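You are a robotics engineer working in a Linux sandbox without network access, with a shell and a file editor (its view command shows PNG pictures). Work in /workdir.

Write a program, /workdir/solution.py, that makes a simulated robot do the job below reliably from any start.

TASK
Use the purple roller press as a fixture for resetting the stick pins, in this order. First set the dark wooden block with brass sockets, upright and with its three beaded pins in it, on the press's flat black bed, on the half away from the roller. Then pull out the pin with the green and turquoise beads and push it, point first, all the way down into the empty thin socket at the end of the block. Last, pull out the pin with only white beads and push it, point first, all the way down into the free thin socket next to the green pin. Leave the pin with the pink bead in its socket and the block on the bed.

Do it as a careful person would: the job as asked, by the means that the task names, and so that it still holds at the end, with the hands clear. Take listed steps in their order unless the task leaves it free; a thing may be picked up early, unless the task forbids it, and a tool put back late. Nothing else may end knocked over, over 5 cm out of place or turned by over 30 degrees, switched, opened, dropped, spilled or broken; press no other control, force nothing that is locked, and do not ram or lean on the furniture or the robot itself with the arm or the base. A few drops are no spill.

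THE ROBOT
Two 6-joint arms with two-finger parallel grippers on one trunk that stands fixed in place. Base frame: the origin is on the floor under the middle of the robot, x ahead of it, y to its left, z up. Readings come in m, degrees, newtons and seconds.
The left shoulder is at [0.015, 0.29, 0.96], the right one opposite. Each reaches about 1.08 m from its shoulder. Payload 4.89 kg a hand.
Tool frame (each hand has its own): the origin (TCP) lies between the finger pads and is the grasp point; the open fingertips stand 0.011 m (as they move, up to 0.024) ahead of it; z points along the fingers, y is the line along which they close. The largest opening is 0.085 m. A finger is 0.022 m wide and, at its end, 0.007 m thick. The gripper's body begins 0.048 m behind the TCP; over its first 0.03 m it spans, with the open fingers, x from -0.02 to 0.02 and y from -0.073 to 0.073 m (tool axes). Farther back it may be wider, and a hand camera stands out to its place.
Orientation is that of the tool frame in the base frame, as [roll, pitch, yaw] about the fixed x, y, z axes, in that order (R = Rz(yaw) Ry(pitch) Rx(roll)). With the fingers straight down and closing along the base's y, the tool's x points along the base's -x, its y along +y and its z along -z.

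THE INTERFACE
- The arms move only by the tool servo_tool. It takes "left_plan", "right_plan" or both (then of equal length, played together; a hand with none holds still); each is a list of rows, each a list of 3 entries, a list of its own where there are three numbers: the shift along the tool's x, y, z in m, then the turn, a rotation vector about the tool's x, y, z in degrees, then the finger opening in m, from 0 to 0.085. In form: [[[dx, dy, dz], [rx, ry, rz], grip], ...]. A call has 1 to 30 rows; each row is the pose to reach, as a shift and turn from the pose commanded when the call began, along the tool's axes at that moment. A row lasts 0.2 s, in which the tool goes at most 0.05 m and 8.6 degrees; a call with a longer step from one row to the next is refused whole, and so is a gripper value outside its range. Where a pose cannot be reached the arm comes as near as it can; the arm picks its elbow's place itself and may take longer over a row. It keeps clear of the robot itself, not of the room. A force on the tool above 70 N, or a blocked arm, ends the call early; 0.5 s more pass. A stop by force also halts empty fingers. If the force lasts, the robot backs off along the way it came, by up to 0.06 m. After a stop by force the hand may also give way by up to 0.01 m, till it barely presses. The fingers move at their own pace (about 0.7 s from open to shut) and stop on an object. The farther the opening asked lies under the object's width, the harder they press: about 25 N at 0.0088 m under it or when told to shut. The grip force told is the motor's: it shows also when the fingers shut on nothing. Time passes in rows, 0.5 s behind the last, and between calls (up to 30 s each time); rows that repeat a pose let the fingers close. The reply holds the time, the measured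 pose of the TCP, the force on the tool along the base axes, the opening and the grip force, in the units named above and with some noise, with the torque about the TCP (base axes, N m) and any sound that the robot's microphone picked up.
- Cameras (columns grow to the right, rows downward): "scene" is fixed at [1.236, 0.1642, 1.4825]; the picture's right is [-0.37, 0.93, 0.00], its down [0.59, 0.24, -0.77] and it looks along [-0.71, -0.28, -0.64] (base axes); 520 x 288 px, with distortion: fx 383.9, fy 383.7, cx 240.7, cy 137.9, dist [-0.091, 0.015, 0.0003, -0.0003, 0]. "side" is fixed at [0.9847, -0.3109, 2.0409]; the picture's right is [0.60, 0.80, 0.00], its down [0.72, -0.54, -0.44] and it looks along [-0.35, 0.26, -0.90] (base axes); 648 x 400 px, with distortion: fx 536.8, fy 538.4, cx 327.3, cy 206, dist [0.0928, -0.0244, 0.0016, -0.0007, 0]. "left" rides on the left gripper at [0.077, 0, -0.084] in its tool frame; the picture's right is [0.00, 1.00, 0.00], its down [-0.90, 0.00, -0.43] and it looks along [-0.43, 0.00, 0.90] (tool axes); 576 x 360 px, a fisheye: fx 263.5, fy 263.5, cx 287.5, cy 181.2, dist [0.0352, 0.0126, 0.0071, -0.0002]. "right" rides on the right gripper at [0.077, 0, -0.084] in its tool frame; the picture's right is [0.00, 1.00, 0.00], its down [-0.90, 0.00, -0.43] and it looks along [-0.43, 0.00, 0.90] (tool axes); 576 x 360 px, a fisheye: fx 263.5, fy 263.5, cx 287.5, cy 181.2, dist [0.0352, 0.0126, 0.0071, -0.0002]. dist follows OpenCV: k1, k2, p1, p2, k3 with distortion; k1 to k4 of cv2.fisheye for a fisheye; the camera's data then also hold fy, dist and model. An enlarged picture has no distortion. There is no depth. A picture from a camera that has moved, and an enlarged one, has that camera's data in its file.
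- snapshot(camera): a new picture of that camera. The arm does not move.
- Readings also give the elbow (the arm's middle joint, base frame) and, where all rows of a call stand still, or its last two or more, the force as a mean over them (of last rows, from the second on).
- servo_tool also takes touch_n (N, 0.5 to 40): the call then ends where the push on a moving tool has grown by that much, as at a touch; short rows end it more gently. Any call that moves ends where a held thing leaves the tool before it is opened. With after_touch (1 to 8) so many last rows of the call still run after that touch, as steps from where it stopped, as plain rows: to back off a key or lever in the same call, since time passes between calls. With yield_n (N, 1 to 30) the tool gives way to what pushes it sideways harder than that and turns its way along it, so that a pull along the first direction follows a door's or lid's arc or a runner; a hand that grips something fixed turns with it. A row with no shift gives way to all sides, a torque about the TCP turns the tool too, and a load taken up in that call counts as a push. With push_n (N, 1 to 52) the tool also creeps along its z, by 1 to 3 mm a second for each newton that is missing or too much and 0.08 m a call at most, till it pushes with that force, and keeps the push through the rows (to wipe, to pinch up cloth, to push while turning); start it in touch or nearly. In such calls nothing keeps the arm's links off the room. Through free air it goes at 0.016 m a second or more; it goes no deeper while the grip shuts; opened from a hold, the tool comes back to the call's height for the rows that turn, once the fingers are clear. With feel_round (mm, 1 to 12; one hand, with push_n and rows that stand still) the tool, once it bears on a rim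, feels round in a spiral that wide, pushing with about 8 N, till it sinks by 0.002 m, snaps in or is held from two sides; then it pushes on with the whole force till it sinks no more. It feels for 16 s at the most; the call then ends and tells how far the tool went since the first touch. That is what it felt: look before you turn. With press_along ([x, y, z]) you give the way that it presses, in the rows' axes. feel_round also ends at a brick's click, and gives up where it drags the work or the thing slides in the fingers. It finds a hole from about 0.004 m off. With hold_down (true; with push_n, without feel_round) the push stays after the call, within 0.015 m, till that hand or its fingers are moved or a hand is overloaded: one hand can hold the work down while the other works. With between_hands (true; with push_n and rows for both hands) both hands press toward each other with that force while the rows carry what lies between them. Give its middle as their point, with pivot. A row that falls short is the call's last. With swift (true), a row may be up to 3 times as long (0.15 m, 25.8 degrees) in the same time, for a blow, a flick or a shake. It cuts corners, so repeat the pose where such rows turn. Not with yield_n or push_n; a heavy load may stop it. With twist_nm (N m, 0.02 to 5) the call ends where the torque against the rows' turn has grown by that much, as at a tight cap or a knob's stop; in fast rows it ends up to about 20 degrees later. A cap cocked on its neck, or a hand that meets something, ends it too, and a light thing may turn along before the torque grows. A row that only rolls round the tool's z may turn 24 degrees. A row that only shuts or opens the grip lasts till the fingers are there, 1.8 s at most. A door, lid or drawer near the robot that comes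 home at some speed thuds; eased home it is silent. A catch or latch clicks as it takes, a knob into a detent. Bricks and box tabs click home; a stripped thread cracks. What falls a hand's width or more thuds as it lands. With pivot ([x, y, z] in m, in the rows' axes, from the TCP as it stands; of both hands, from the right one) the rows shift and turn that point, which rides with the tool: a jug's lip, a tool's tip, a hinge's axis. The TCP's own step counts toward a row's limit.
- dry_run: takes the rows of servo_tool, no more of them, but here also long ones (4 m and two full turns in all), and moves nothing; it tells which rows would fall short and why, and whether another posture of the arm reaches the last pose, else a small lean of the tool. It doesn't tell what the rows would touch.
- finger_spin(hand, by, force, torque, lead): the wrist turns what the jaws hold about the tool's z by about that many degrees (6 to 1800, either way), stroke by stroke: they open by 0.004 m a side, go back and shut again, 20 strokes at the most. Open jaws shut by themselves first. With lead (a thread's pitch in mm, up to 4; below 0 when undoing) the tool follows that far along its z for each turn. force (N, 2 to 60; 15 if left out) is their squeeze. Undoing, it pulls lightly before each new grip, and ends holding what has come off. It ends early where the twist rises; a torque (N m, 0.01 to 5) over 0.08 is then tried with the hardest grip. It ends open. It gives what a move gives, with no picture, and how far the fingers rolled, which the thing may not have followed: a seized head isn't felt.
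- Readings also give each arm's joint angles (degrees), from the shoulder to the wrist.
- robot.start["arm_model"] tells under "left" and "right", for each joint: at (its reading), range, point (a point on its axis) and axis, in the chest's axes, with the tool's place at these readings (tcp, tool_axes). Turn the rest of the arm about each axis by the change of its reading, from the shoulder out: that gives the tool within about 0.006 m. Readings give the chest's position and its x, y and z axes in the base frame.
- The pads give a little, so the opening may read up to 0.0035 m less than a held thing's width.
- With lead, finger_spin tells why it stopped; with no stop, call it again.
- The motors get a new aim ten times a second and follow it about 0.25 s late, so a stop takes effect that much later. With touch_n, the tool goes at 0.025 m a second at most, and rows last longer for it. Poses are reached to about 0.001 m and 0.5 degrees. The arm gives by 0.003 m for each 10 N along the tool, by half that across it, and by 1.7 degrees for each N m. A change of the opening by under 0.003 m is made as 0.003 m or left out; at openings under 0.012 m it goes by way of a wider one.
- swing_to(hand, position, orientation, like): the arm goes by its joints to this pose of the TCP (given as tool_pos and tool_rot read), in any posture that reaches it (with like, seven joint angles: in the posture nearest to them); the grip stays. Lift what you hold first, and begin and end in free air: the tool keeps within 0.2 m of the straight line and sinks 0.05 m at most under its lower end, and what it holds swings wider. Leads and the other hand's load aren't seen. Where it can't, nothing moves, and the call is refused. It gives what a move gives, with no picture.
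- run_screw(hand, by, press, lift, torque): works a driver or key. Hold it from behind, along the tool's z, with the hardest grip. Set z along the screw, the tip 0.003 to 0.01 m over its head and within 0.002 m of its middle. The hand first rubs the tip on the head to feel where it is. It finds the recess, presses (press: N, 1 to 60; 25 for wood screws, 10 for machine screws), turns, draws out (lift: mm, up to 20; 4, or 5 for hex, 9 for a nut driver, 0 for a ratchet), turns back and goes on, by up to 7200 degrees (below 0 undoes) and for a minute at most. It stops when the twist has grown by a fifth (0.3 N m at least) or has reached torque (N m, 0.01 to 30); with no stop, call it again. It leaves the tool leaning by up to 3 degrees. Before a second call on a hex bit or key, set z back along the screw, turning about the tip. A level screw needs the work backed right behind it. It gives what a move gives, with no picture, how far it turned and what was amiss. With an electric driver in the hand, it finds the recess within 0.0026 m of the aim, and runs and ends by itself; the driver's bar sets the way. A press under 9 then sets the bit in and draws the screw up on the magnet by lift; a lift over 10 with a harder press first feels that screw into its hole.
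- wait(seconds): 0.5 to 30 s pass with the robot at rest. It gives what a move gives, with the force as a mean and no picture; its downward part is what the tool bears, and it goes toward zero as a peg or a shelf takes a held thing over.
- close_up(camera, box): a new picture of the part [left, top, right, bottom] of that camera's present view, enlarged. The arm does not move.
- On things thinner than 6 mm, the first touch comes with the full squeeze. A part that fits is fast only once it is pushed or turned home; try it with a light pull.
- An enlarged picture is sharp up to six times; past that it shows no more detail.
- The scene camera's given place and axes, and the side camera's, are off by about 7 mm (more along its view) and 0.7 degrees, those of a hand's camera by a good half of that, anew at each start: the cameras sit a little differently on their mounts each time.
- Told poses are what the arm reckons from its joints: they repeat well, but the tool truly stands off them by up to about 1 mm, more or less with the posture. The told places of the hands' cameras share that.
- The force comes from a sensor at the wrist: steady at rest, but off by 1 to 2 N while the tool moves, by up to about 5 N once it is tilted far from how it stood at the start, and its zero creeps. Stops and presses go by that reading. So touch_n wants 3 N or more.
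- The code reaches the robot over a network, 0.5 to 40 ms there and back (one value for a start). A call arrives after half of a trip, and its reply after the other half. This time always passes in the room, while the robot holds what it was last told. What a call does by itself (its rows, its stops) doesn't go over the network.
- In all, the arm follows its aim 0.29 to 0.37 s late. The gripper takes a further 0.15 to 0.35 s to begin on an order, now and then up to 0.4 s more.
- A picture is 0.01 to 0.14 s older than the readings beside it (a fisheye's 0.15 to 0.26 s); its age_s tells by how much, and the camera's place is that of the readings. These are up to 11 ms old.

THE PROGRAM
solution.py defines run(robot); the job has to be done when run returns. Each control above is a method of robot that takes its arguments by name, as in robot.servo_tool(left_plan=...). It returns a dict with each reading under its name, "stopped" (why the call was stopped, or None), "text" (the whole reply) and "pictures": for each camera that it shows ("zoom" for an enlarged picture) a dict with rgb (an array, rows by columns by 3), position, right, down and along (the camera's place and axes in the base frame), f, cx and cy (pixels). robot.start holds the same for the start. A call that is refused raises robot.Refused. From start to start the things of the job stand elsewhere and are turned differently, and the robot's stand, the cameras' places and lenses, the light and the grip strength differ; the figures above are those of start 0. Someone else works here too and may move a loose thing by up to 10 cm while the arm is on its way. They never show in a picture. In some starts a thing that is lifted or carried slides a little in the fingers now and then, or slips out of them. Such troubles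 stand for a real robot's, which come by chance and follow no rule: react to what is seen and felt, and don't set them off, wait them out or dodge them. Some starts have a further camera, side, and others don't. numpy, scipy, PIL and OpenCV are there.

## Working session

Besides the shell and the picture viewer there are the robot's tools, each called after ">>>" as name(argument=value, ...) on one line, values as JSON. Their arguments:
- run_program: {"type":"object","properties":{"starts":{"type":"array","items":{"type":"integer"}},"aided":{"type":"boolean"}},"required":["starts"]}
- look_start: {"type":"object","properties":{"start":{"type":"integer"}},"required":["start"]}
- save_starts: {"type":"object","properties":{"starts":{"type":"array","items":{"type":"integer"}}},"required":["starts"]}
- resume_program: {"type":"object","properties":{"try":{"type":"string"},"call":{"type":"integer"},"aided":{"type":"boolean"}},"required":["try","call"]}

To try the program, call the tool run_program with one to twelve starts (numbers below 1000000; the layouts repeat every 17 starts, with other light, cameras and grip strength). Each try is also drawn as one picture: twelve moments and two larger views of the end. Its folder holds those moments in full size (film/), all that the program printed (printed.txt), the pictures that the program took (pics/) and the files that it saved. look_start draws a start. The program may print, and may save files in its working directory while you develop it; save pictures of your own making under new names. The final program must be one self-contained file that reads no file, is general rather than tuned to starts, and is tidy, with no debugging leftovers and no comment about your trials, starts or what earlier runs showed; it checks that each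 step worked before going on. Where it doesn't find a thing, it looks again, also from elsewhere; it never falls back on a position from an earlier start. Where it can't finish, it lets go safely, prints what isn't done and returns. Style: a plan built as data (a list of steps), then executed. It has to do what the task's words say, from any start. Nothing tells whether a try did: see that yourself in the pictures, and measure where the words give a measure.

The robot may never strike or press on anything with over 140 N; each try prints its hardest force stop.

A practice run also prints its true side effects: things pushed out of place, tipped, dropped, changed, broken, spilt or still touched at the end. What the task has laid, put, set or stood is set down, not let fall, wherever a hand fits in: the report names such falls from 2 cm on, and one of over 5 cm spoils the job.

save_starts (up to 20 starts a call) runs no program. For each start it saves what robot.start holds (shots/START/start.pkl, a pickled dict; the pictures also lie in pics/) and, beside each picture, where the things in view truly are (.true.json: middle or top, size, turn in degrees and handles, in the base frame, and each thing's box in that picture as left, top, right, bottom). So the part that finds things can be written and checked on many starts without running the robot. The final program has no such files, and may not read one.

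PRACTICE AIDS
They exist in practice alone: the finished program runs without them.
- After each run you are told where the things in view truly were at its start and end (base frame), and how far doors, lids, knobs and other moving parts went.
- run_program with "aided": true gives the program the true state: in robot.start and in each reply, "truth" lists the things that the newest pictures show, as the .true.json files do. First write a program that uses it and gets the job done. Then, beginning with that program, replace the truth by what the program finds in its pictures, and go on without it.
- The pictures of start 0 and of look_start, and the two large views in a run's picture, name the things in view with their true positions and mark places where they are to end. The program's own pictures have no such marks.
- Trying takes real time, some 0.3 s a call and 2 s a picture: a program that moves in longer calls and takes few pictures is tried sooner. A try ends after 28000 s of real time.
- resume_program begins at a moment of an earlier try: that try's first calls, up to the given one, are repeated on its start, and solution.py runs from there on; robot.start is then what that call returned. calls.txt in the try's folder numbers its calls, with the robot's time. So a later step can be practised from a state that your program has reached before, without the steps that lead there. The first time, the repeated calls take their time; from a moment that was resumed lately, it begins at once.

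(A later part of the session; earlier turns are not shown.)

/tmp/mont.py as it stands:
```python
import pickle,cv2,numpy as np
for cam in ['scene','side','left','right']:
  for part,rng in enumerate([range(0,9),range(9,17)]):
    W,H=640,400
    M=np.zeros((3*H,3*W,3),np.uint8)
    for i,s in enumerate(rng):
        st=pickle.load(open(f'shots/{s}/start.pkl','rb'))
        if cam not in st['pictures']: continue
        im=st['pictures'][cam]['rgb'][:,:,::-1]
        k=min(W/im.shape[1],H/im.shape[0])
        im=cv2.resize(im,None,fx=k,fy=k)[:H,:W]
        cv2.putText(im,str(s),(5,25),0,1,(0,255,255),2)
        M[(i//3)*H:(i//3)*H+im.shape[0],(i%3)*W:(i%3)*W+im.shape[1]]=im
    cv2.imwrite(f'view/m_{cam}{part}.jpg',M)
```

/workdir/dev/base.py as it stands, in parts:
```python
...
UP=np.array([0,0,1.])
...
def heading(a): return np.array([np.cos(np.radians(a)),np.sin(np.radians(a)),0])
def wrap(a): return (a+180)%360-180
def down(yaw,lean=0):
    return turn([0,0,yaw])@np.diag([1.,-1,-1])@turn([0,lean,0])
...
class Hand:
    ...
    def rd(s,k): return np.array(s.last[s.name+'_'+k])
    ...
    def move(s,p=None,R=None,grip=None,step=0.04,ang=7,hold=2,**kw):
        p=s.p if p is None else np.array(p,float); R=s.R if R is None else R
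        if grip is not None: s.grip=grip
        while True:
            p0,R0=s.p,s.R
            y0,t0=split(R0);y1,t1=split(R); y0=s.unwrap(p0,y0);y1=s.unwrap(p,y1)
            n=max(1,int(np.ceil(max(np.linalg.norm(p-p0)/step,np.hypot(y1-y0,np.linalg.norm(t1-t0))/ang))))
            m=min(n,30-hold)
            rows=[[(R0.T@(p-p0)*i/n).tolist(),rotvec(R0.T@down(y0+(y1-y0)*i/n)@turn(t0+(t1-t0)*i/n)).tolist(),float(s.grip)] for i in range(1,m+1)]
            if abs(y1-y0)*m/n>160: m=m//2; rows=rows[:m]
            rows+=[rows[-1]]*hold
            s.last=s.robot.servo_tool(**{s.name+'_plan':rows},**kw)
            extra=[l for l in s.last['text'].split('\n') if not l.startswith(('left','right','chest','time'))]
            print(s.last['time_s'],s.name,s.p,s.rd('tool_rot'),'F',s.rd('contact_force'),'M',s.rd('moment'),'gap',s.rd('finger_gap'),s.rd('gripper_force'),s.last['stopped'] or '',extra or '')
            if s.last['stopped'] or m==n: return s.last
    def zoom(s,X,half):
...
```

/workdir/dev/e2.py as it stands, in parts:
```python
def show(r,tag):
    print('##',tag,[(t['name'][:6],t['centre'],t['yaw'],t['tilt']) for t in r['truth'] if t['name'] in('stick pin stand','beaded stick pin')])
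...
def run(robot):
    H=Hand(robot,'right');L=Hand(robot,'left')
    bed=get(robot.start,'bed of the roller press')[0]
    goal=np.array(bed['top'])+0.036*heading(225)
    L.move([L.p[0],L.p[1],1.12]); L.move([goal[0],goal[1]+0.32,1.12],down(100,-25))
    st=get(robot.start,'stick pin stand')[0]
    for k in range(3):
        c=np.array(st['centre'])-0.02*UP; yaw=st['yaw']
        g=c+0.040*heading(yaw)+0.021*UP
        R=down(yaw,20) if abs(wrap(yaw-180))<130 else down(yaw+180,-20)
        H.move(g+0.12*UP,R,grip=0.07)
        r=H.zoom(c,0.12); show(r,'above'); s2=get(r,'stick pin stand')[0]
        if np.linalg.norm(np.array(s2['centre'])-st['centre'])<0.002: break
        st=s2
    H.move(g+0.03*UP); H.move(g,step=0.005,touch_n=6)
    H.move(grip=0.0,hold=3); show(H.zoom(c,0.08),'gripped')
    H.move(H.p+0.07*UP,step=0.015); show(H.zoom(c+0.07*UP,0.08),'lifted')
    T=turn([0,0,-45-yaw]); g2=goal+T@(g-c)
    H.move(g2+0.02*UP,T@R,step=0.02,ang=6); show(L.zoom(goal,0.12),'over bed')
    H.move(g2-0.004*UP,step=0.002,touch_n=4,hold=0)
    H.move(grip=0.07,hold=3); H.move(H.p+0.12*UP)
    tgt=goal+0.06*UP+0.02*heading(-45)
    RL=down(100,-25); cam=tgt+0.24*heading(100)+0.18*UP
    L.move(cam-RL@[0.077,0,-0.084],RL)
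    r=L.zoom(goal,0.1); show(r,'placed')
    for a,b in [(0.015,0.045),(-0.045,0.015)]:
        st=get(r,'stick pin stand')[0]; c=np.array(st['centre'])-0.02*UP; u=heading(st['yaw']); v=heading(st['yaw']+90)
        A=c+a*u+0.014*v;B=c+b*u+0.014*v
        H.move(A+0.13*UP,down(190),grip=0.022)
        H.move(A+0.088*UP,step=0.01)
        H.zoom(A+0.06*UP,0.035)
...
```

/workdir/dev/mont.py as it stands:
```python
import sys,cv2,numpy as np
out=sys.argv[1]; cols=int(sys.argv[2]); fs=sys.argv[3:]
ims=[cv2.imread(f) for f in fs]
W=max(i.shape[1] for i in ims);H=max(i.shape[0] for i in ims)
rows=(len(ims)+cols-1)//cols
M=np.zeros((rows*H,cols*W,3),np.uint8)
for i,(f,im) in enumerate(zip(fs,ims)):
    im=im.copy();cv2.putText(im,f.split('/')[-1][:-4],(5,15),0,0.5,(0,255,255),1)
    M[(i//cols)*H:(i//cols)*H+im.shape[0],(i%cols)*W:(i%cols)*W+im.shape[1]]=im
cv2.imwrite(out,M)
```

>>> run_program(starts=[0], aided=true)

```text
start 0: the program ran to its end; ended at 76 s after 49 calls; force stops 0; side effects: pin stand tipped; stick pin tipped; stick pin was pushed out of place; picture: runs/003_start0/film.png
truly, at the start (base frame, m): stick pin stand middle [0.691, -0.097, 0.78], turned 169.0 degrees; bed of the roller press top [0.628, 0.172, 0.812], turned -45.0 degrees; beaded stick pin middle [0.673, -0.109, 0.812], turned 170.0 degrees; narrow socket of the pin stand top [0.644, -0.102, 0.774], turned 169.0 degrees; beaded stick pin middle [0.732, -0.12, 0.812], turned 169.0 degrees; narrow socket of the pin stand top [0.674, -0.108, 0.774], turned 169.0 degrees; spray bottle trigger middle [0.405, 0.276, 0.985], turned to -0.0 degrees (shut 0.0, open 20.0); press bed middle [0.637, 0.181, 0.806], slid to 0.0 (shut 0.0, open 0.165); sprung roller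 yoke middle [0.695, 0.239, 0.853], slid to -0.0 (shut 0.0, open 0.009); sponge middle [0.46, 0.177, 0.776]; press roller middle [0.695, 0.239, 0.832], turned to -0.0 degrees (shut 0.0, open 360.0); roller press middle [0.696, 0.237, 0.843], turned -45.0 degrees; press crank middle [0.779, 0.155, 0.833], turned to 0.0 degrees (shut 0.0, open 360.0); spray bottle middle [0.396, 0.311, 0.895], turned 105.0 degrees; beaded stick pin middle [0.703, -0.115, 0.812], turned 170.0 degrees; rubber stamp middle [0.849, -0.283, 0.774], turned -45.0 degrees
truly, at the end (base frame, m): stick pin stand middle [0.685, 0.178, 0.844], turned -82.0 degrees; bed of the roller press top [0.641, 0.196, 0.812], turned -39.0 degrees; beaded stick pin middle [0.663, 0.16, 0.869], turned 93.0 degrees; narrow socket of the pin stand top [0.702, 0.135, 0.854], turned -82.0 degrees; beaded stick pin middle [0.654, 0.219, 0.869], turned -178.0 degrees; narrow socket of the pin stand top [0.698, 0.165, 0.854], turned -82.0 degrees; sprung roller yoke middle [0.7, 0.268, 0.853], slid to -0.0 (shut 0.0, open 0.009); press crank middle [0.787, 0.187, 0.833], turned to 8.5 degrees (shut 0.0, open 360.0); press roller middle [0.7, 0.268, 0.832], turned to -11.2 degrees (shut 0.0, open 360.0); press bed middle [0.649, 0.205, 0.806], slid to 0.0013 (shut 0.0, open 0.165); beaded stick pin middle [0.626, 0.186, 0.816], turned -76.0 degrees; roller press middle [0.701, 0.266, 0.843], turned -39.0 degrees; spray bottle trigger middle [0.405, 0.276, 0.985], turned to -0.0 degrees (shut 0.0, open 20.0); spray bottle middle [0.396, 0.311, 0.895], turned 105.0 degrees; leaf charm middle [0.857, 0.054, 0.765], turned -106.0 degrees; sponge middle [0.46, 0.177, 0.776]
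truly, parts that move: spray bottle trigger turns from 0 (shut) to 20 (open) degrees: -0 at the start, -0 to -0 on the way, -0 at the end; press bed slides from 0 (shut) to 165 (open) mm: 0 at the start, 0 to 1.3 on the way, 1.3 at the end; sprung roller yoke slides from 0 (shut) to 9 (open) mm: -0 at the start, -0 to -0 on the way, -0 at the end; press roller turns from 0 (shut) to 360 (open) degrees: -0 at the start, -11.2 to -0 on the way, -11.2 at the end; press crank turns from 0 (shut) to 360 (open) degrees: 0 at the start, 0 to 8.5 on the way, 8.5 at the end; pliers arm turns from 0 (shut) to 26 (open) degrees: -0 at the start, -0 to -0 on the way, -0 at the end
('beaded', [0.663, 0.16, 0.869], 93.0, 69), ('beaded', [0.654, 0.219, 0.869], -178.0, 70), ('beaded', [0.626, 0.186, 0.816], -76.0, 90)]
52.3 right [0.7053 0.1356 0.9092] [ 1.799e+02 -1.000e-01 -1.701e+02] F [-0.1 -0.1  0.3] M [ 0.02 -0.01  0.02] gap 0.022 0.0  
54.5 right [0.7054 0.1355 0.9636] [ 1.799e+02 -1.000e-01 -1.701e+02] F [-0.4  0.6  0.3] M [-0.08 -0.06 -0.01] gap 0.022 0.0  
## done [('stick ', [0.685, 0.178, 0.844], -82.0, 65), ('beaded', [0.663, 0.16, 0.869], 93.0, 69), ('beaded', [0.654, 0.219, 0.869], -178.0, 70), ('beaded', [0.626, 0.186, 0.816], -76.0, 90)]
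56.0 right [0.6933 0.2083 0.9553] [ 179.8    0.  -170.1] F [-0.7 -0.2  0.6] M [ 0.03 -0.1   0.  ] gap 0.022 0.0  
58.1 right [0.6919 0.226  0.9206] [ 179.2    0.3 -170. ] F [-4.5  3.1 14.7] M [ 0.23 -0.06  0.05] gap 0.0243 2.8  
60.2 right [0.6929 0.2234 0.9116] [ 1.798e+02 -1.000e-01 -1.700e+02] F [0.  0.6 0.6] M [-0.08 -0.01  0.  ] gap 0.0 19.9  
## pin gripped [('stick ', [0.685, 0.178, 0.844], -82.0, 65), ('beaded', [0.663, 0.16, 0.869], 93.0, 69), ('beaded', [0.654, 0.219, 0.869], -178.0, 70), ('beaded', [0.626, 0.186, 0.816], -76.0, 90)]
62.0 right [0.6915 0.2221 0.9308] [ 179.6    0.2 -170. ] F [-0.5  0.4 -0.3] M [-0.06 -0.06  0.  ] gap 0.0 20.0  
63.1 right [0.6906 0.2218 0.9402] [ 179.6    0.7 -170. ] F [-0.1  0.4 -0.1] M [-0.05 -0.02 -0.01] gap 0.0 20.1  
65.4 right [0.6988 0.162  0.9401] [ 179.5    0.7 -170. ] F [-0.4  0.2  0.2] M [-0.03 -0.03  0.01] gap 0.0 19.8  
66.7 right [0.7009 0.1651 0.9462] [ 179.5    0.7 -170. ] F [ 0.  -0.8  0. ] M [ 0.11 -0.01 -0.01] gap 0.0 20.6  
## pin over [('stick ', [0.685, 0.178, 0.844], -82.0, 65), ('beaded', [0.663, 0.16, 0.869], 93.0, 69), ('beaded', [0.654, 0.219, 0.869], -178.0, 70), ('beaded', [0.626, 0.186, 0.816], -76.0, 90)]
71.3 right [0.7007 0.1648 0.9089] [ 179.5    0.7 -170. ] F [ 0.2 -0.1  0.8] M [0.02 0.04 0.01] gap 0.0 20.3  
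## pin in [('stick ', [0.685, 0.178, 0.844], -82.0, 65), ('beaded', [0.663, 0.16, 0.869], 93.0, 69), ('beaded', [0.654, 0.219, 0.869], -178.0, 70), ('beaded', [0.626, 0.186, 0.816], -76.0, 90)]
73.2 right [0.7007 0.1648 0.909 ] [ 179.5    0.7 -170. ] F [0.4 0.3 0.9] M [-0.05  0.06  0.02] gap 0.022 0.1  
75.5 right [0.7009 0.1648 0.9635] [ 179.5    0.7 -170. ] F [-0.9 -0.3  0.2] M [ 0.03 -0.12  0.  ] gap 0.022 0.0  
## done [('stick ', [0.685, 0.178, 0.844], -82.0, 65), ('beaded', [0.663, 0.16, 0.869], 93.0, 69), ('beaded', [0.654, 0.219, 0.869], -178.0, 70), ('beaded', [0.626, 0.186, 0.816], -76.0, 90)]
```

```bash
cd /workdir; head -22 runs/003_start0/printed.txt | cut -c1-260; python3 dev/mont.py view/a.jpg 3 $(ls runs/003_start0/pics/*zoom.png | head -5) runs/003_start0/film/03*
```

```text
1.8 left [0.55   0.1086 1.12  ] [ 180.    0. -180.] F [-0.7  0.2 -0.3] M [-0.05 -0.1  -0.01] gap 0.0851 0.1  
5.2 left [0.6023 0.4668 1.1202] [-180.    25.1  100.1] F [-1.2 -0.7  1.5] M [ 0.17 -0.16  0.04] gap 0.0851 0.1  
8.2 right [ 0.6518 -0.089   0.9011] [-179.9  -20.   169. ] F [ 0.  -0.4 -0.2] M [ 0.03 -0.01 -0.02] gap 0.0703 0.1  
## above [('stick ', [0.691, -0.097, 0.78], 169.0, 0), ('beaded', [0.673, -0.109, 0.812], 170.0, 3), ('beaded', [0.732, -0.12, 0.812], 169.0, 3), ('beaded', [0.703, -0.115, 0.812], 170.0, 2)]
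9.9 right [ 0.6511 -0.0897  0.8109] [-179.9  -20.   169. ] F [-0.1 -0.8  0.1] M [ 0.09 -0.04 -0.03] gap 0.0699 0.0  
11.1 right [ 0.6521 -0.0893  0.8086] [-179.8  -19.8  169. ] F [ 0.3 -0.9  2.1] M [ 0.07 -0.03 -0.03] gap 0.0703 0.1 stopped in row 3 (right hand): the force on the tool changed by as much as was asked; the commanded pose now lies on the row's line, as far alon
13.2 right [ 0.6517 -0.0896  0.8088] [179.9 -19.9 169.1] F [0.4 0.2 4.2] M [-0.05 -0.11  0.03] gap 0.035 24.7  
## gripped [('stick ', [0.69, -0.097, 0.78], 169.0, 0), ('beaded', [0.674, -0.106, 0.812], 168.0, 3), ('beaded', [0.732, -0.121, 0.812], 169.0, 3), ('beaded', [0.702, -0.115, 0.812], 169.0, 3)]
15.3 right [ 0.6516 -0.0894  0.8781] [179.9 -20.  169.1] F [-0.2  0.  -1.3] M [-0.01  0.02 -0.02] gap 0.035 24.6  
## lifted [('stick ', [0.69, -0.097, 0.849], 169.0, 0), ('beaded', [0.674, -0.106, 0.881], 168.0, 3), ('beaded', [0.732, -0.121, 0.881], 169.0, 3), ('beaded', [0.702, -0.115, 0.881], 169.0, 3)]
20.9 right [0.6314 0.1158 0.8529] [179.9 -20.1 -46.6] F [ 0.   0.3 -0.1] M [-0.09  0.01 -0.05] gap 0.0 20.1 stopped in row 25 (right hand): the held thing left the tool; the commanded pose is now the measured one ['stopped in row 25 (right hand): the held thin
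## over bed [('stick ', [0.67, 0.137, 0.837], -103.0, 92), ('beaded', [0.634, 0.13, 0.846], -108.0, 95), ('beaded', [0.648, 0.186, 0.853], 44.0, 97), ('beaded', [0.641, 0.157, 0.849], -110.0, 97)]
23.2 right [0.6306 0.117  0.8407] [179.9 -20.2 -46.6] F [-0.3  0.1  0.4] M [-0.03  0.04 -0.03] gap 0.0 20.1 stopped in row 9 (right hand): the force on the tool changed by as much as was asked; the commanded pose now lies on the row's line, as far along as the
25.5 right [0.6295 0.1172 0.8434] [-179.2  -19.8  -46.6] F [-7.  -2.4  6.1] M [ 0.33 -0.1   0.07] gap 0.0707 0.1  ['heard: thud']
27.2 right [0.6321 0.1188 0.9606] [-179.9  -20.2  -46.6] F [-0.5  0.9 -0.2] M [-0.11 -0.05 -0.04] gap 0.0707 0.1  
29.5 left [0.5936 0.2644 1.008 ] [-180.    25.1  100.1] F [-1.5 -0.5  2.1] M [ 0.2  -0.15  0.09] gap 0.0851 0.1  
## placed [('stick ', [0.685, 0.178, 0.844], -82.0, 65), ('beaded', [0.663, 0.16, 0.869], 93.0, 69), ('beaded', [0.654, 0.219, 0.869], -178.0, 70), ('beaded', [0.626, 0.186, 0.816], -76.0, 90)]
34.3 right [0.7007 0.1649 0.9538] [ 1.799e+02 -1.000e-01 -1.701e+02] F [ 0.   0.1 -0.2] M [-0.01 -0.01  0.  ] gap 0.022 0.1  
36.4 right [0.7017 0.1651 0.9122] [ 1.799e+02 -1.000e-01 -1.701e+02] F [0.3 0.  0.6] M [0.   0.03 0.02] gap 0.022 0.0  
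38.5 right [0.7017 0.1652 0.9123] [ 1.799e+02 -1.000e-01 -1.701e+02] F [0.2 0.1 0.6] M [-0.01  0.02  0.02] gap 0.0 19.1  
## pin gripped [('stick ', [0.685, 0.178, 0.844], -82.0, 65), ('beaded', [0.663, 0.16, 0.869], 93.0, 69), ('beaded', [0.654, 0.219, 0.869], -178.0, 70), ('beaded', [0.626, 0.186, 0.816], -76.0, 90)]
41.0 right [0.7017 0.1652 0.9461] [ 1.799e+02 -1.000e-01 -1.701e+02] F [-0.3  0.1  0.1] M [-0.01 -0.05 -0.01] gap 0.0 19.2  
```

View /workdir/view/a.jpg

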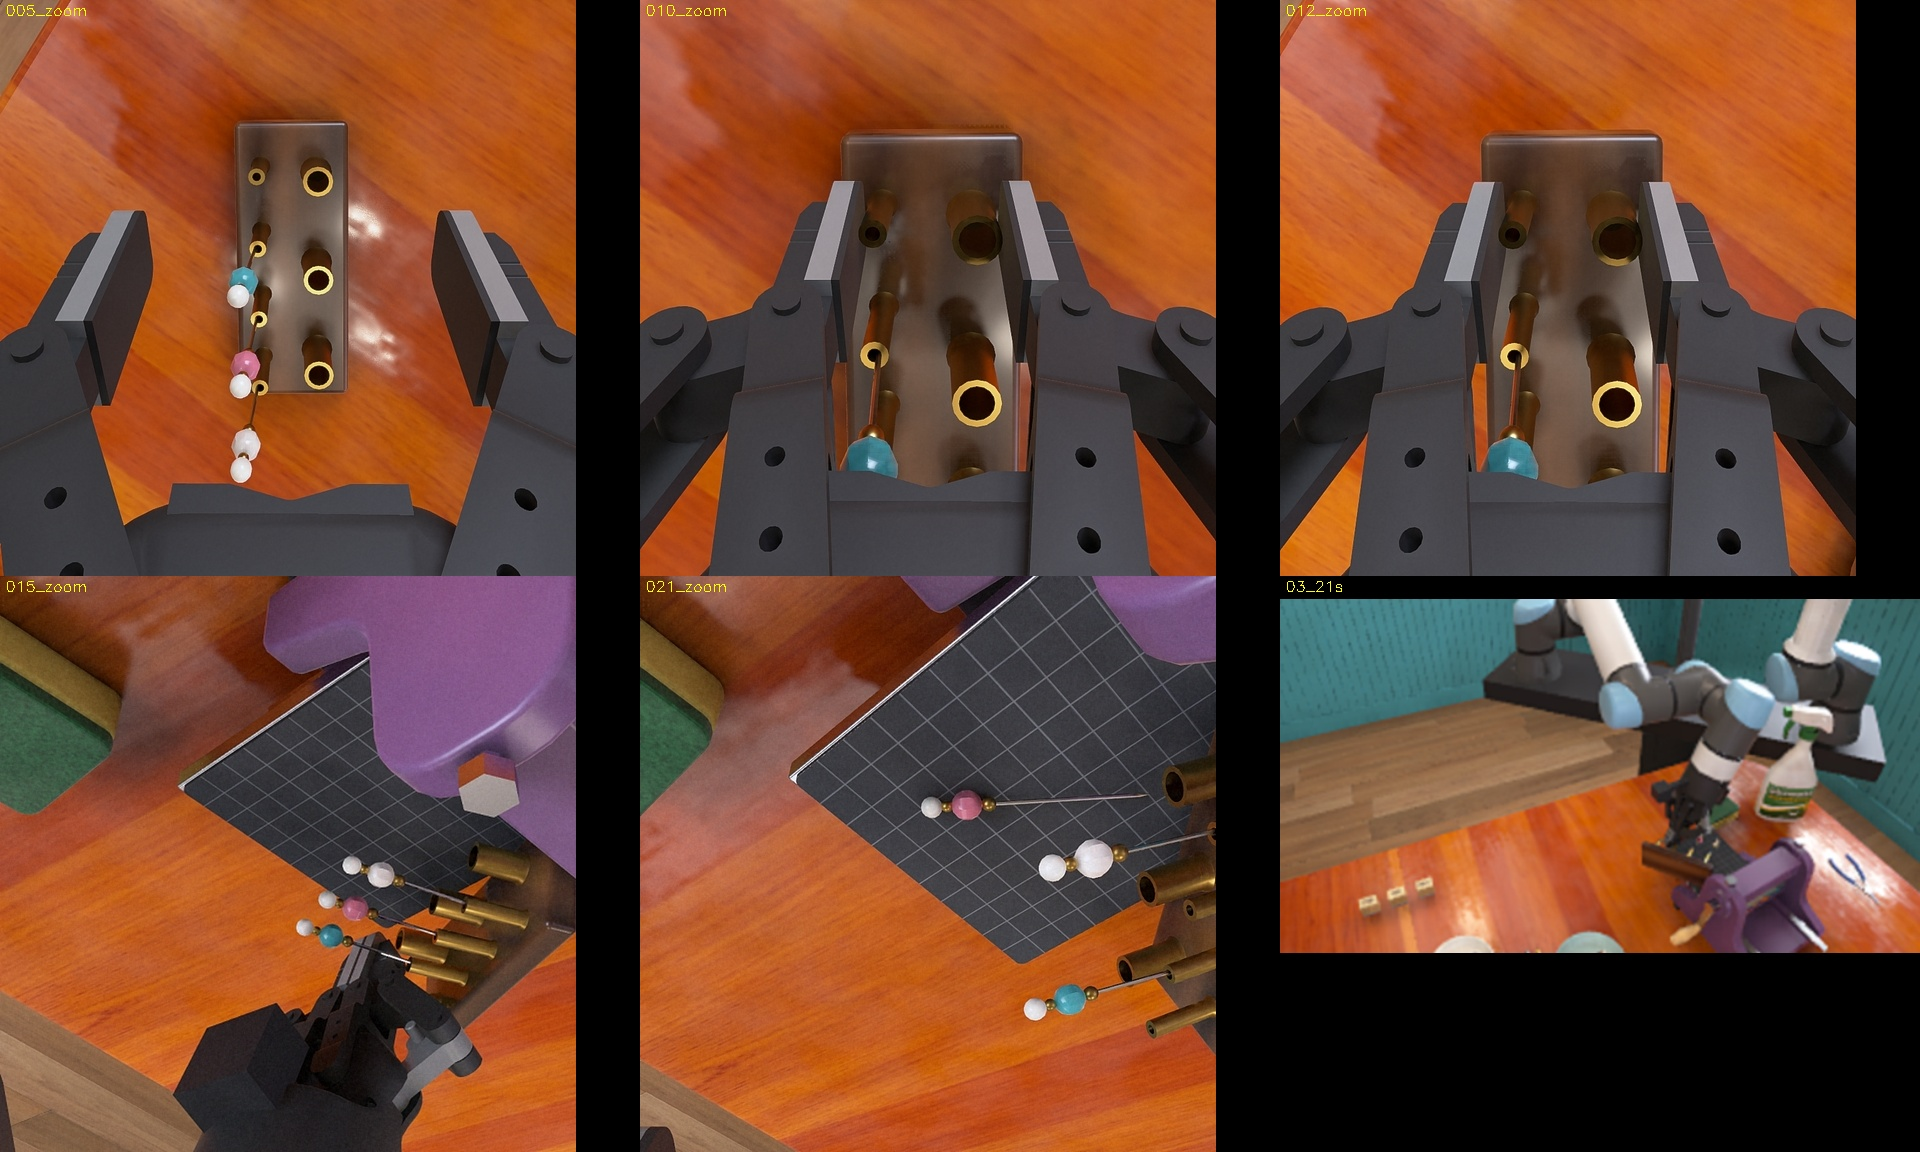

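```bash
cd /workdir; python3 - <<'E'
s=open('dev/e2.py').read()
s=s.replace("R=down(yaw,20) if abs(wrap(yaw-180))<130 else down(yaw+180,-20)","R=down(yaw+180,17)")
s=s.replace("H.move(H.p+0.07*UP,step=0.015); show(H.zoom(c+0.07*UP,0.08),'lifted')","H.move(H.p+0.045*UP,step=0.01); show(H.last,'lifted')")
s=s.replace("H.move(g2+0.02*UP,T@R,step=0.02,ang=6);","stg=goal+0.19*heading(-45);stg[2]=c[2]+0.045;H.move(stg+g-c,step=0.02);show(H.last,'staged');H.move(stg+T@(g-c),T@R,ang=6);show(H.last,'turned');H.move(H.p+0.022*UP);H.move(g2+0.015*UP,T@R,step=0.02,ang=6);")
s=s.replace("    H.move(g2-0.004*UP","    if H.rd('finger_gap')<0.04: return\n    H.move(g2-0.004*UP")
s=s.replace("RL=down(100,-25); cam=tgt+0.24*heading(100)+0.18*UP","RL=down(105,-25); cam=tgt+0.24*heading(105)+0.18*UP")
s="LOG=open('log.txt','w')\ndef print(*a):\n    LOG.write(' '.join(map(str,a))+'\\n');LOG.flush()\n"+s
open('dev/e2.py','w').write(s)
E
cat dev/base.py dev/e2.py > solution.py
```

```text
(no output)
```

>>> run_program(starts=[0], aided=true)

```text
start 0: the program ran to its end; ended at 92 s after 53 calls; force stops 0; side effects: none; picture: runs/004_start0/film.png
truly, at the start (base frame, m): stick pin stand middle [0.691, -0.097, 0.78], turned 169.0 degrees; bed of the roller press top [0.628, 0.172, 0.812], turned -45.0 degrees; beaded stick pin middle [0.673, -0.109, 0.812], turned 170.0 degrees; narrow socket of the pin stand top [0.644, -0.102, 0.774], turned 169.0 degrees; beaded stick pin middle [0.732, -0.12, 0.812], turned 169.0 degrees; narrow socket of the pin stand top [0.674, -0.108, 0.774], turned 169.0 degrees; spray bottle trigger middle [0.405, 0.276, 0.985], turned to -0.0 degrees (shut 0.0, open 20.0); press bed middle [0.637, 0.181, 0.806], slid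 to 0.0 (shut 0.0, open 0.165); sprung roller yoke middle [0.695, 0.239, 0.853], slid to -0.0 (shut 0.0, open 0.009); sponge middle [0.46, 0.177, 0.776]; press roller middle [0.695, 0.239, 0.832], turned to -0.0 degrees (shut 0.0, open 360.0); roller press middle [0.696, 0.237, 0.843], turned -45.0 degrees; press crank middle [0.779, 0.155, 0.833], turned to 0.0 degrees (shut 0.0, open 360.0); spray bottle middle [0.396, 0.311, 0.895], turned 105.0 degrees; beaded stick pin middle [0.703, -0.115, 0.812], turned 170.0 degrees; rubber stamp middle [0.849, -0.283, 0.774], turned -45.0 degrees
truly, at the end (base frame, m): stick pin stand middle [0.603, 0.146, 0.832], turned -45.0 degrees; bed of the roller press top [0.628, 0.172, 0.812], turned -45.0 degrees; beaded stick pin middle [0.647, 0.124, 0.864], turned -59.0 degrees; narrow socket of the pin stand top [0.645, 0.124, 0.826], turned -45.0 degrees; beaded stick pin middle [0.623, 0.146, 0.864], turned -49.0 degrees; narrow socket of the pin stand top [0.624, 0.145, 0.826], turned -45.0 degrees; beaded stick pin middle [0.603, 0.168, 0.864], turned -45.0 degrees; press bed middle [0.637, 0.181, 0.806], slid to 0.0 (shut 0.0, open 0.165); sprung roller yoke middle [0.695, 0.239, 0.853], slid to -0.0 (shut 0.0, open 0.009); press roller middle [0.695, 0.239, 0.832], turned to -0.0 degrees (shut 0.0, open 360.0); spray bottle trigger middle [0.405, 0.276, 0.985], turned to -0.0 degrees (shut 0.0, open 20.0); roller press middle [0.696, 0.237, 0.843], turned -45.0 degrees; press crank middle [0.779, 0.155, 0.833], turned to 0.0 degrees (shut 0.0, open 360.0); sponge middle [0.46, 0.177, 0.776]; spray bottle middle [0.396, 0.311, 0.895], turned 105.0 degrees; leaf charm middle [0.857, 0.054, 0.765], turned -106.0 degrees
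truly, parts that move: spray bottle trigger turns from 0 (shut) to 20 (open) degrees: -0 at the start, -0 to -0 on the way, -0 at the end; press bed slides from 0 (shut) to 165 (open) mm: 0 at the start, 0 to 0 on the way, 0 at the end; sprung roller yoke slides from 0 (shut) to 9 (open) mm: -0 at the start, -0 to -0 on the way, -0 at the end; press roller turns from 0 (shut) to 360 (open) degrees: -0 at the start, -0 to -0 on the way, -0 at the end; press crank turns from 0 (shut) to 360 (open) degrees: 0 at the start, 0 to 0 on the way, 0 at the end; pliers arm turns from 0 (shut) to 26 (open) degrees: -0 at the start, -0 to -0 on the way, -0 at the end
```

```bash
cd /workdir; sed -n '5,36p' runs/004_start0/log.txt | cut -c1-200; python3 dev/mont.py view/a.jpg 4 $(ls runs/004_start0/pics/*zoom.png | sed -n '2,9p')
```

```text
## above [('stick ', [0.691, -0.097, 0.78], 169.0, 0), ('beaded', [0.673, -0.109, 0.812], 170.0, 3), ('beaded', [0.732, -0.12, 0.812], 169.0, 3), ('beaded', [0.703, -0.115, 0.812], 170.0, 2)]
14.2 right [ 0.6521 -0.0892  0.811 ] [179.9 -16.8 -11.3] F [-0.4  0.4  1.2] M [-0.03  0.01  0.  ] gap 0.0699 0.1  
16.7 right [ 0.6517 -0.0894  0.7812] [179.9 -16.8 -11.3] F [0.  0.8 0.2] M [-0.08  0.02 -0.03] gap 0.0699 0.0  
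18.6 right [ 0.6514 -0.0892  0.7827] [-180.   -16.9  -11.1] F [-0.1  0.   4.4] M [ 0.    0.1  -0.02] gap 0.0521 24.8  
## gripped [('stick ', [0.691, -0.097, 0.78], 169.0, 0), ('beaded', [0.673, -0.109, 0.812], 169.0, 3), ('beaded', [0.732, -0.121, 0.812], 169.0, 4), ('beaded', [0.703, -0.115, 0.812], 169.0, 4)]
20.7 right [ 0.6513 -0.0891  0.8259] [-180.   -16.8  -11.1] F [-0.8  0.  -1.5] M [ 0.04 -0.05 -0.01] gap 0.0521 24.1  
## lifted [('stick ', [0.691, -0.097, 0.823], 169.0, 0), ('beaded', [0.673, -0.11, 0.855], 169.0, 3), ('beaded', [0.732, -0.121, 0.855], 169.0, 4), ('beaded', [0.703, -0.115, 0.855], 169.0, 4)]
23.0 right [0.6978 0.0199 0.8262] [-179.9  -17.   -11.2] F [-0.1  0.7 -1.3] M [-0.08  0.04 -0.03] gap 0.0521 24.6  
## staged [('stick ', [0.737, 0.012, 0.824], 169.0, 0), ('beaded', [0.719, 0.0, 0.856], 169.0, 4), ('beaded', [0.778, -0.012, 0.856], 169.0, 4), ('beaded', [0.749, -0.006, 0.856], 169.0, 4)]
26.9 right [0.724  0.0063 0.8262] [179.9 -17.3 -94.1] F [-0.3 -0.1 -1.2] M [ 0.05 -0.03 -0.01] gap 0.0521 24.8  
32.4 right [ 0.7655 -0.0169  0.826 ] [179.9 -16.9 134.9] F [-0.5 -0.3 -0.9] M [-0.02 -0.12 -0.01] gap 0.0521 24.3  
## turned [('stick ', [0.737, 0.012, 0.82], -45.0, 4), ('beaded', [0.755, 0.015, 0.853], -45.0, 9), ('beaded', [0.712, 0.057, 0.849], -44.0, 9), ('beaded', [0.733, 0.036, 0.851], -45.0, 9)]
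33.7 right [ 0.7651 -0.0167  0.8481] [179.9 -16.9 134.9] F [ 0.2 -0.3 -0.7] M [-0.02 -0.03 -0.01] gap 0.0521 24.5  
36.8 right [0.6302 0.118  0.8479] [179.7 -17.3 135. ] F [-0.1 -0.7 -0.1] M [0.04 0.07 0.05] gap 0.0521 24.9  
## over bed [('stick ', [0.602, 0.146, 0.837], -45.0, 4), ('beaded', [0.621, 0.15, 0.87], -46.0, 9), ('beaded', [0.578, 0.191, 0.865], -46.0, 9), ('beaded', [0.6, 0.171, 0.868], -45.0, 9)]
38.8 right [0.6308 0.1177 0.8405] [179.7 -17.5 135. ] F [ 0.6 -0.4  1.7] M [0.07 0.1  0.02] gap 0.0521 24.3 stopped in row 7 (right hand): the force on the tool changed by as much as was asked; the co
40.7 right [0.6308 0.1178 0.8406] [179.9 -17.1 135. ] F [-0.3 -0.6  0.7] M [ 0.05 -0.08  0.  ] gap 0.0703 0.0  
42.4 right [0.6311 0.118  0.9605] [179.9 -17.1 135. ] F [ 0.1 -0.3 -0.2] M [ 0.04  0.01 -0.01] gap 0.0703 0.0  
44.7 left [0.5825 0.2627 1.0084] [-179.9   25.2  104.9] F [-1.3  0.6  2.5] M [ 0.08 -0.13  0.05] gap 0.0851 0.1  
## placed [('stick ', [0.603, 0.146, 0.832], -45.0, 0), ('beaded', [0.624, 0.147, 0.864], -46.0, 5), ('beaded', [0.581, 0.189, 0.864], -46.0, 5), ('beaded', [0.603, 0.168, 0.864], -45.0, 5)]
47.6 right [0.6233 0.1449 0.9422] [ 1.798e+02 -1.000e-01 -1.700e+02] F [0.1 0.  0.5] M [0.01 0.01 0.01] gap 0.0217 0.0  
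49.7 right [0.6236 0.1451 0.8994] [ 1.798e+02 -1.000e-01 -1.700e+02] F [-0.2 -0.3  0. ] M [ 0.03 -0.03  0.02] gap 0.0217 0.1  
52.1 right [0.6236 0.145  0.8994] [ 1.798e+02 -1.000e-01 -1.700e+02] F [-0.5 -0.4  0.4] M [ 0.05 -0.07  0.01] gap 0.0087 24.5  
## pin gripped [('stick ', [0.603, 0.146, 0.832], -45.0, 0), ('beaded', [0.625, 0.145, 0.864], -49.0, 1), ('beaded', [0.581, 0.189, 0.864], -46.0, 5), ('beaded', [0.603, 0.168, 0.864], -45.0, 5)]
54.6 right [0.6232 0.1456 0.9337] [ 1.798e+02 -1.000e-01 -1.700e+02] F [-0.4 -0.1 -0.3] M [ 0.   -0.05 -0.02] gap 0.0087 25.6  
55.9 right [0.6232 0.1456 0.9336] [ 1.798e+02 -1.000e-01 -1.700e+02] F [-0.3  0.3 -0.3] M [-0.04 -0.04 -0.01] gap 0.0087 25.1  
57.6 right [0.6451 0.1246 0.9338] [ 1.798e+02 -1.000e-01 -1.700e+02] F [0.  0.3 0.4] M [-0.05  0.02  0.  ] gap 0.0087 24.8  
58.9 right [0.6441 0.1243 0.934 ] [ 1.798e+02 -1.000e-01 -1.700e+02] F [-0.4  0.4 -0.5] M [-0.07 -0.06  0.  ] gap 0.0087 24.8  
## pin over [('stick ', [0.603, 0.146, 0.832], -45.0, 0), ('beaded', [0.645, 0.124, 0.899], -49.0, 1), ('beaded', [0.581, 0.189, 0.864], -46.0, 5), ('beaded', [0.603, 0.168, 0.864], -45.0, 5)]
63.5 right [0.6448 0.1235 0.8993] [ 1.798e+02 -1.000e-01 -1.700e+02] F [0.  0.4 1.2] M [-0.05 -0.03  0.01] gap 0.0084 24.9 stopped in row 19 (right hand): the force on the tool changed by as much as w
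## pin in [('stick ', [0.603, 0.146, 0.832], -45.0, 0), ('beaded', [0.646, 0.124, 0.864], -59.0, 1), ('beaded', [0.581, 0.189, 0.864], -46.0, 5), ('beaded', [0.603, 0.168, 0.864], -45.0, 5)]
65.4 right [0.6448 0.1235 0.8993] [ 1.798e+02 -1.000e-01 -1.700e+02] F [-0.5  0.6  0.2] M [-0.09 -0.08  0.01] gap 0.0224 0.1  
```

View /workdir/view/a.jpg

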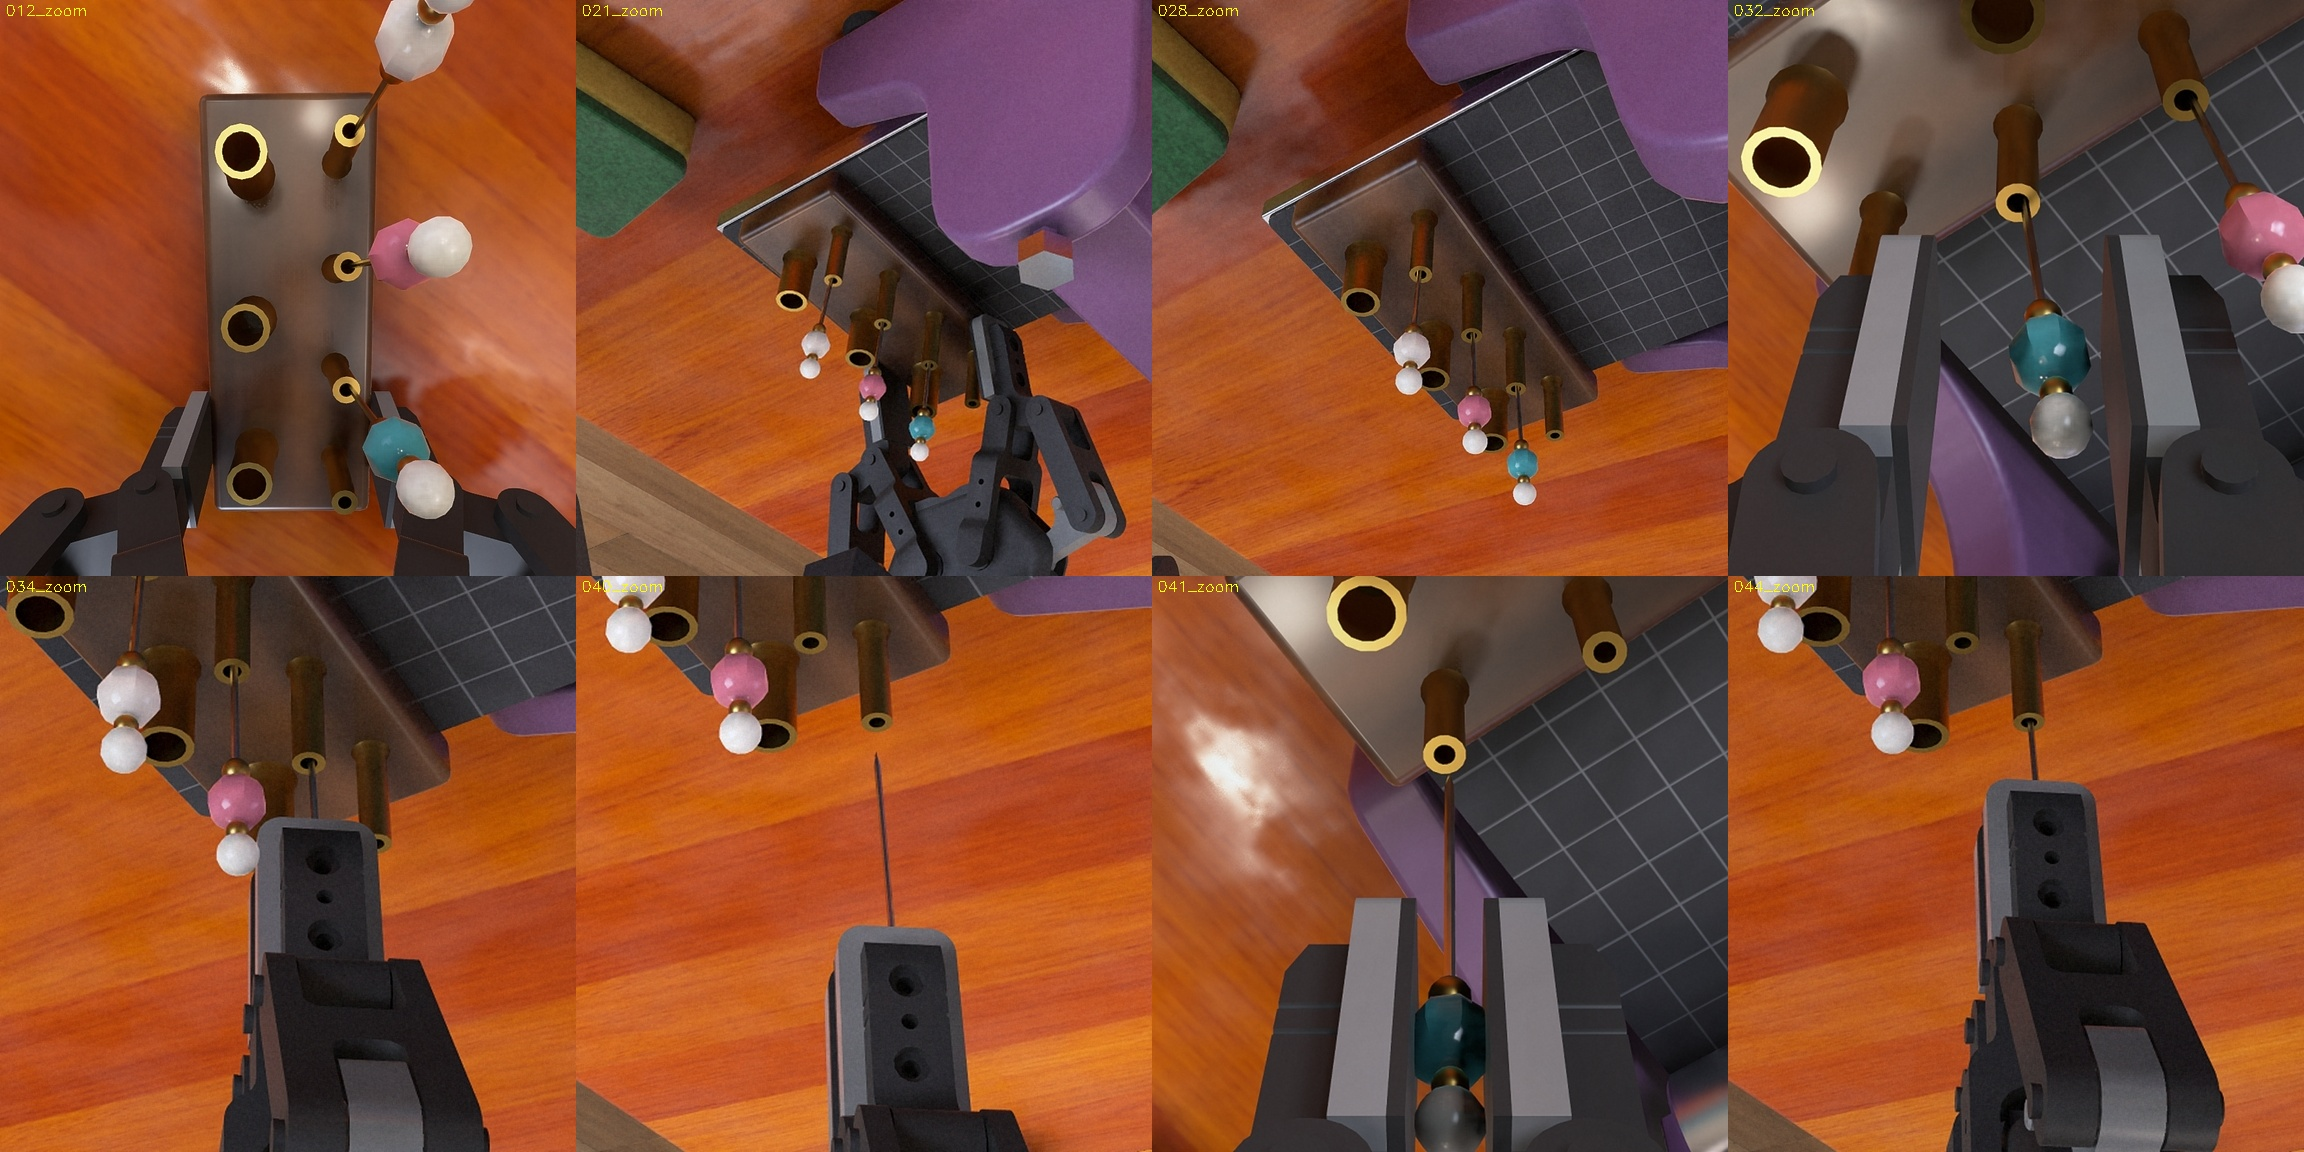

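```bash
cd /workdir; python3 - <<'E'
s=open('dev/e2.py').read()
s=s.replace("0.021*UP","0.024*UP")
s=s.replace("        R=down(yaw+180,17)\n","        R=down(yaw+180,17)\n        mid=np.degrees(np.arctan2(g[1]+0.42,g[0]-0.06))-10\n        if abs(wrap(yaw+180-mid))<16: R=down(yaw,-17)\n")
open('dev/e2.py','w').write(s)
s=open('dev/base.py').read()
s=s.replace("            if s.last['stopped'] or m==n: return s.last","            show(s.last,'')\n            if s.last['stopped'] or m==n: return s.last")
open('dev/base.py','w').write(s)
E
cat dev/base.py dev/e2.py > solution.py
```

```text
(no output)
```

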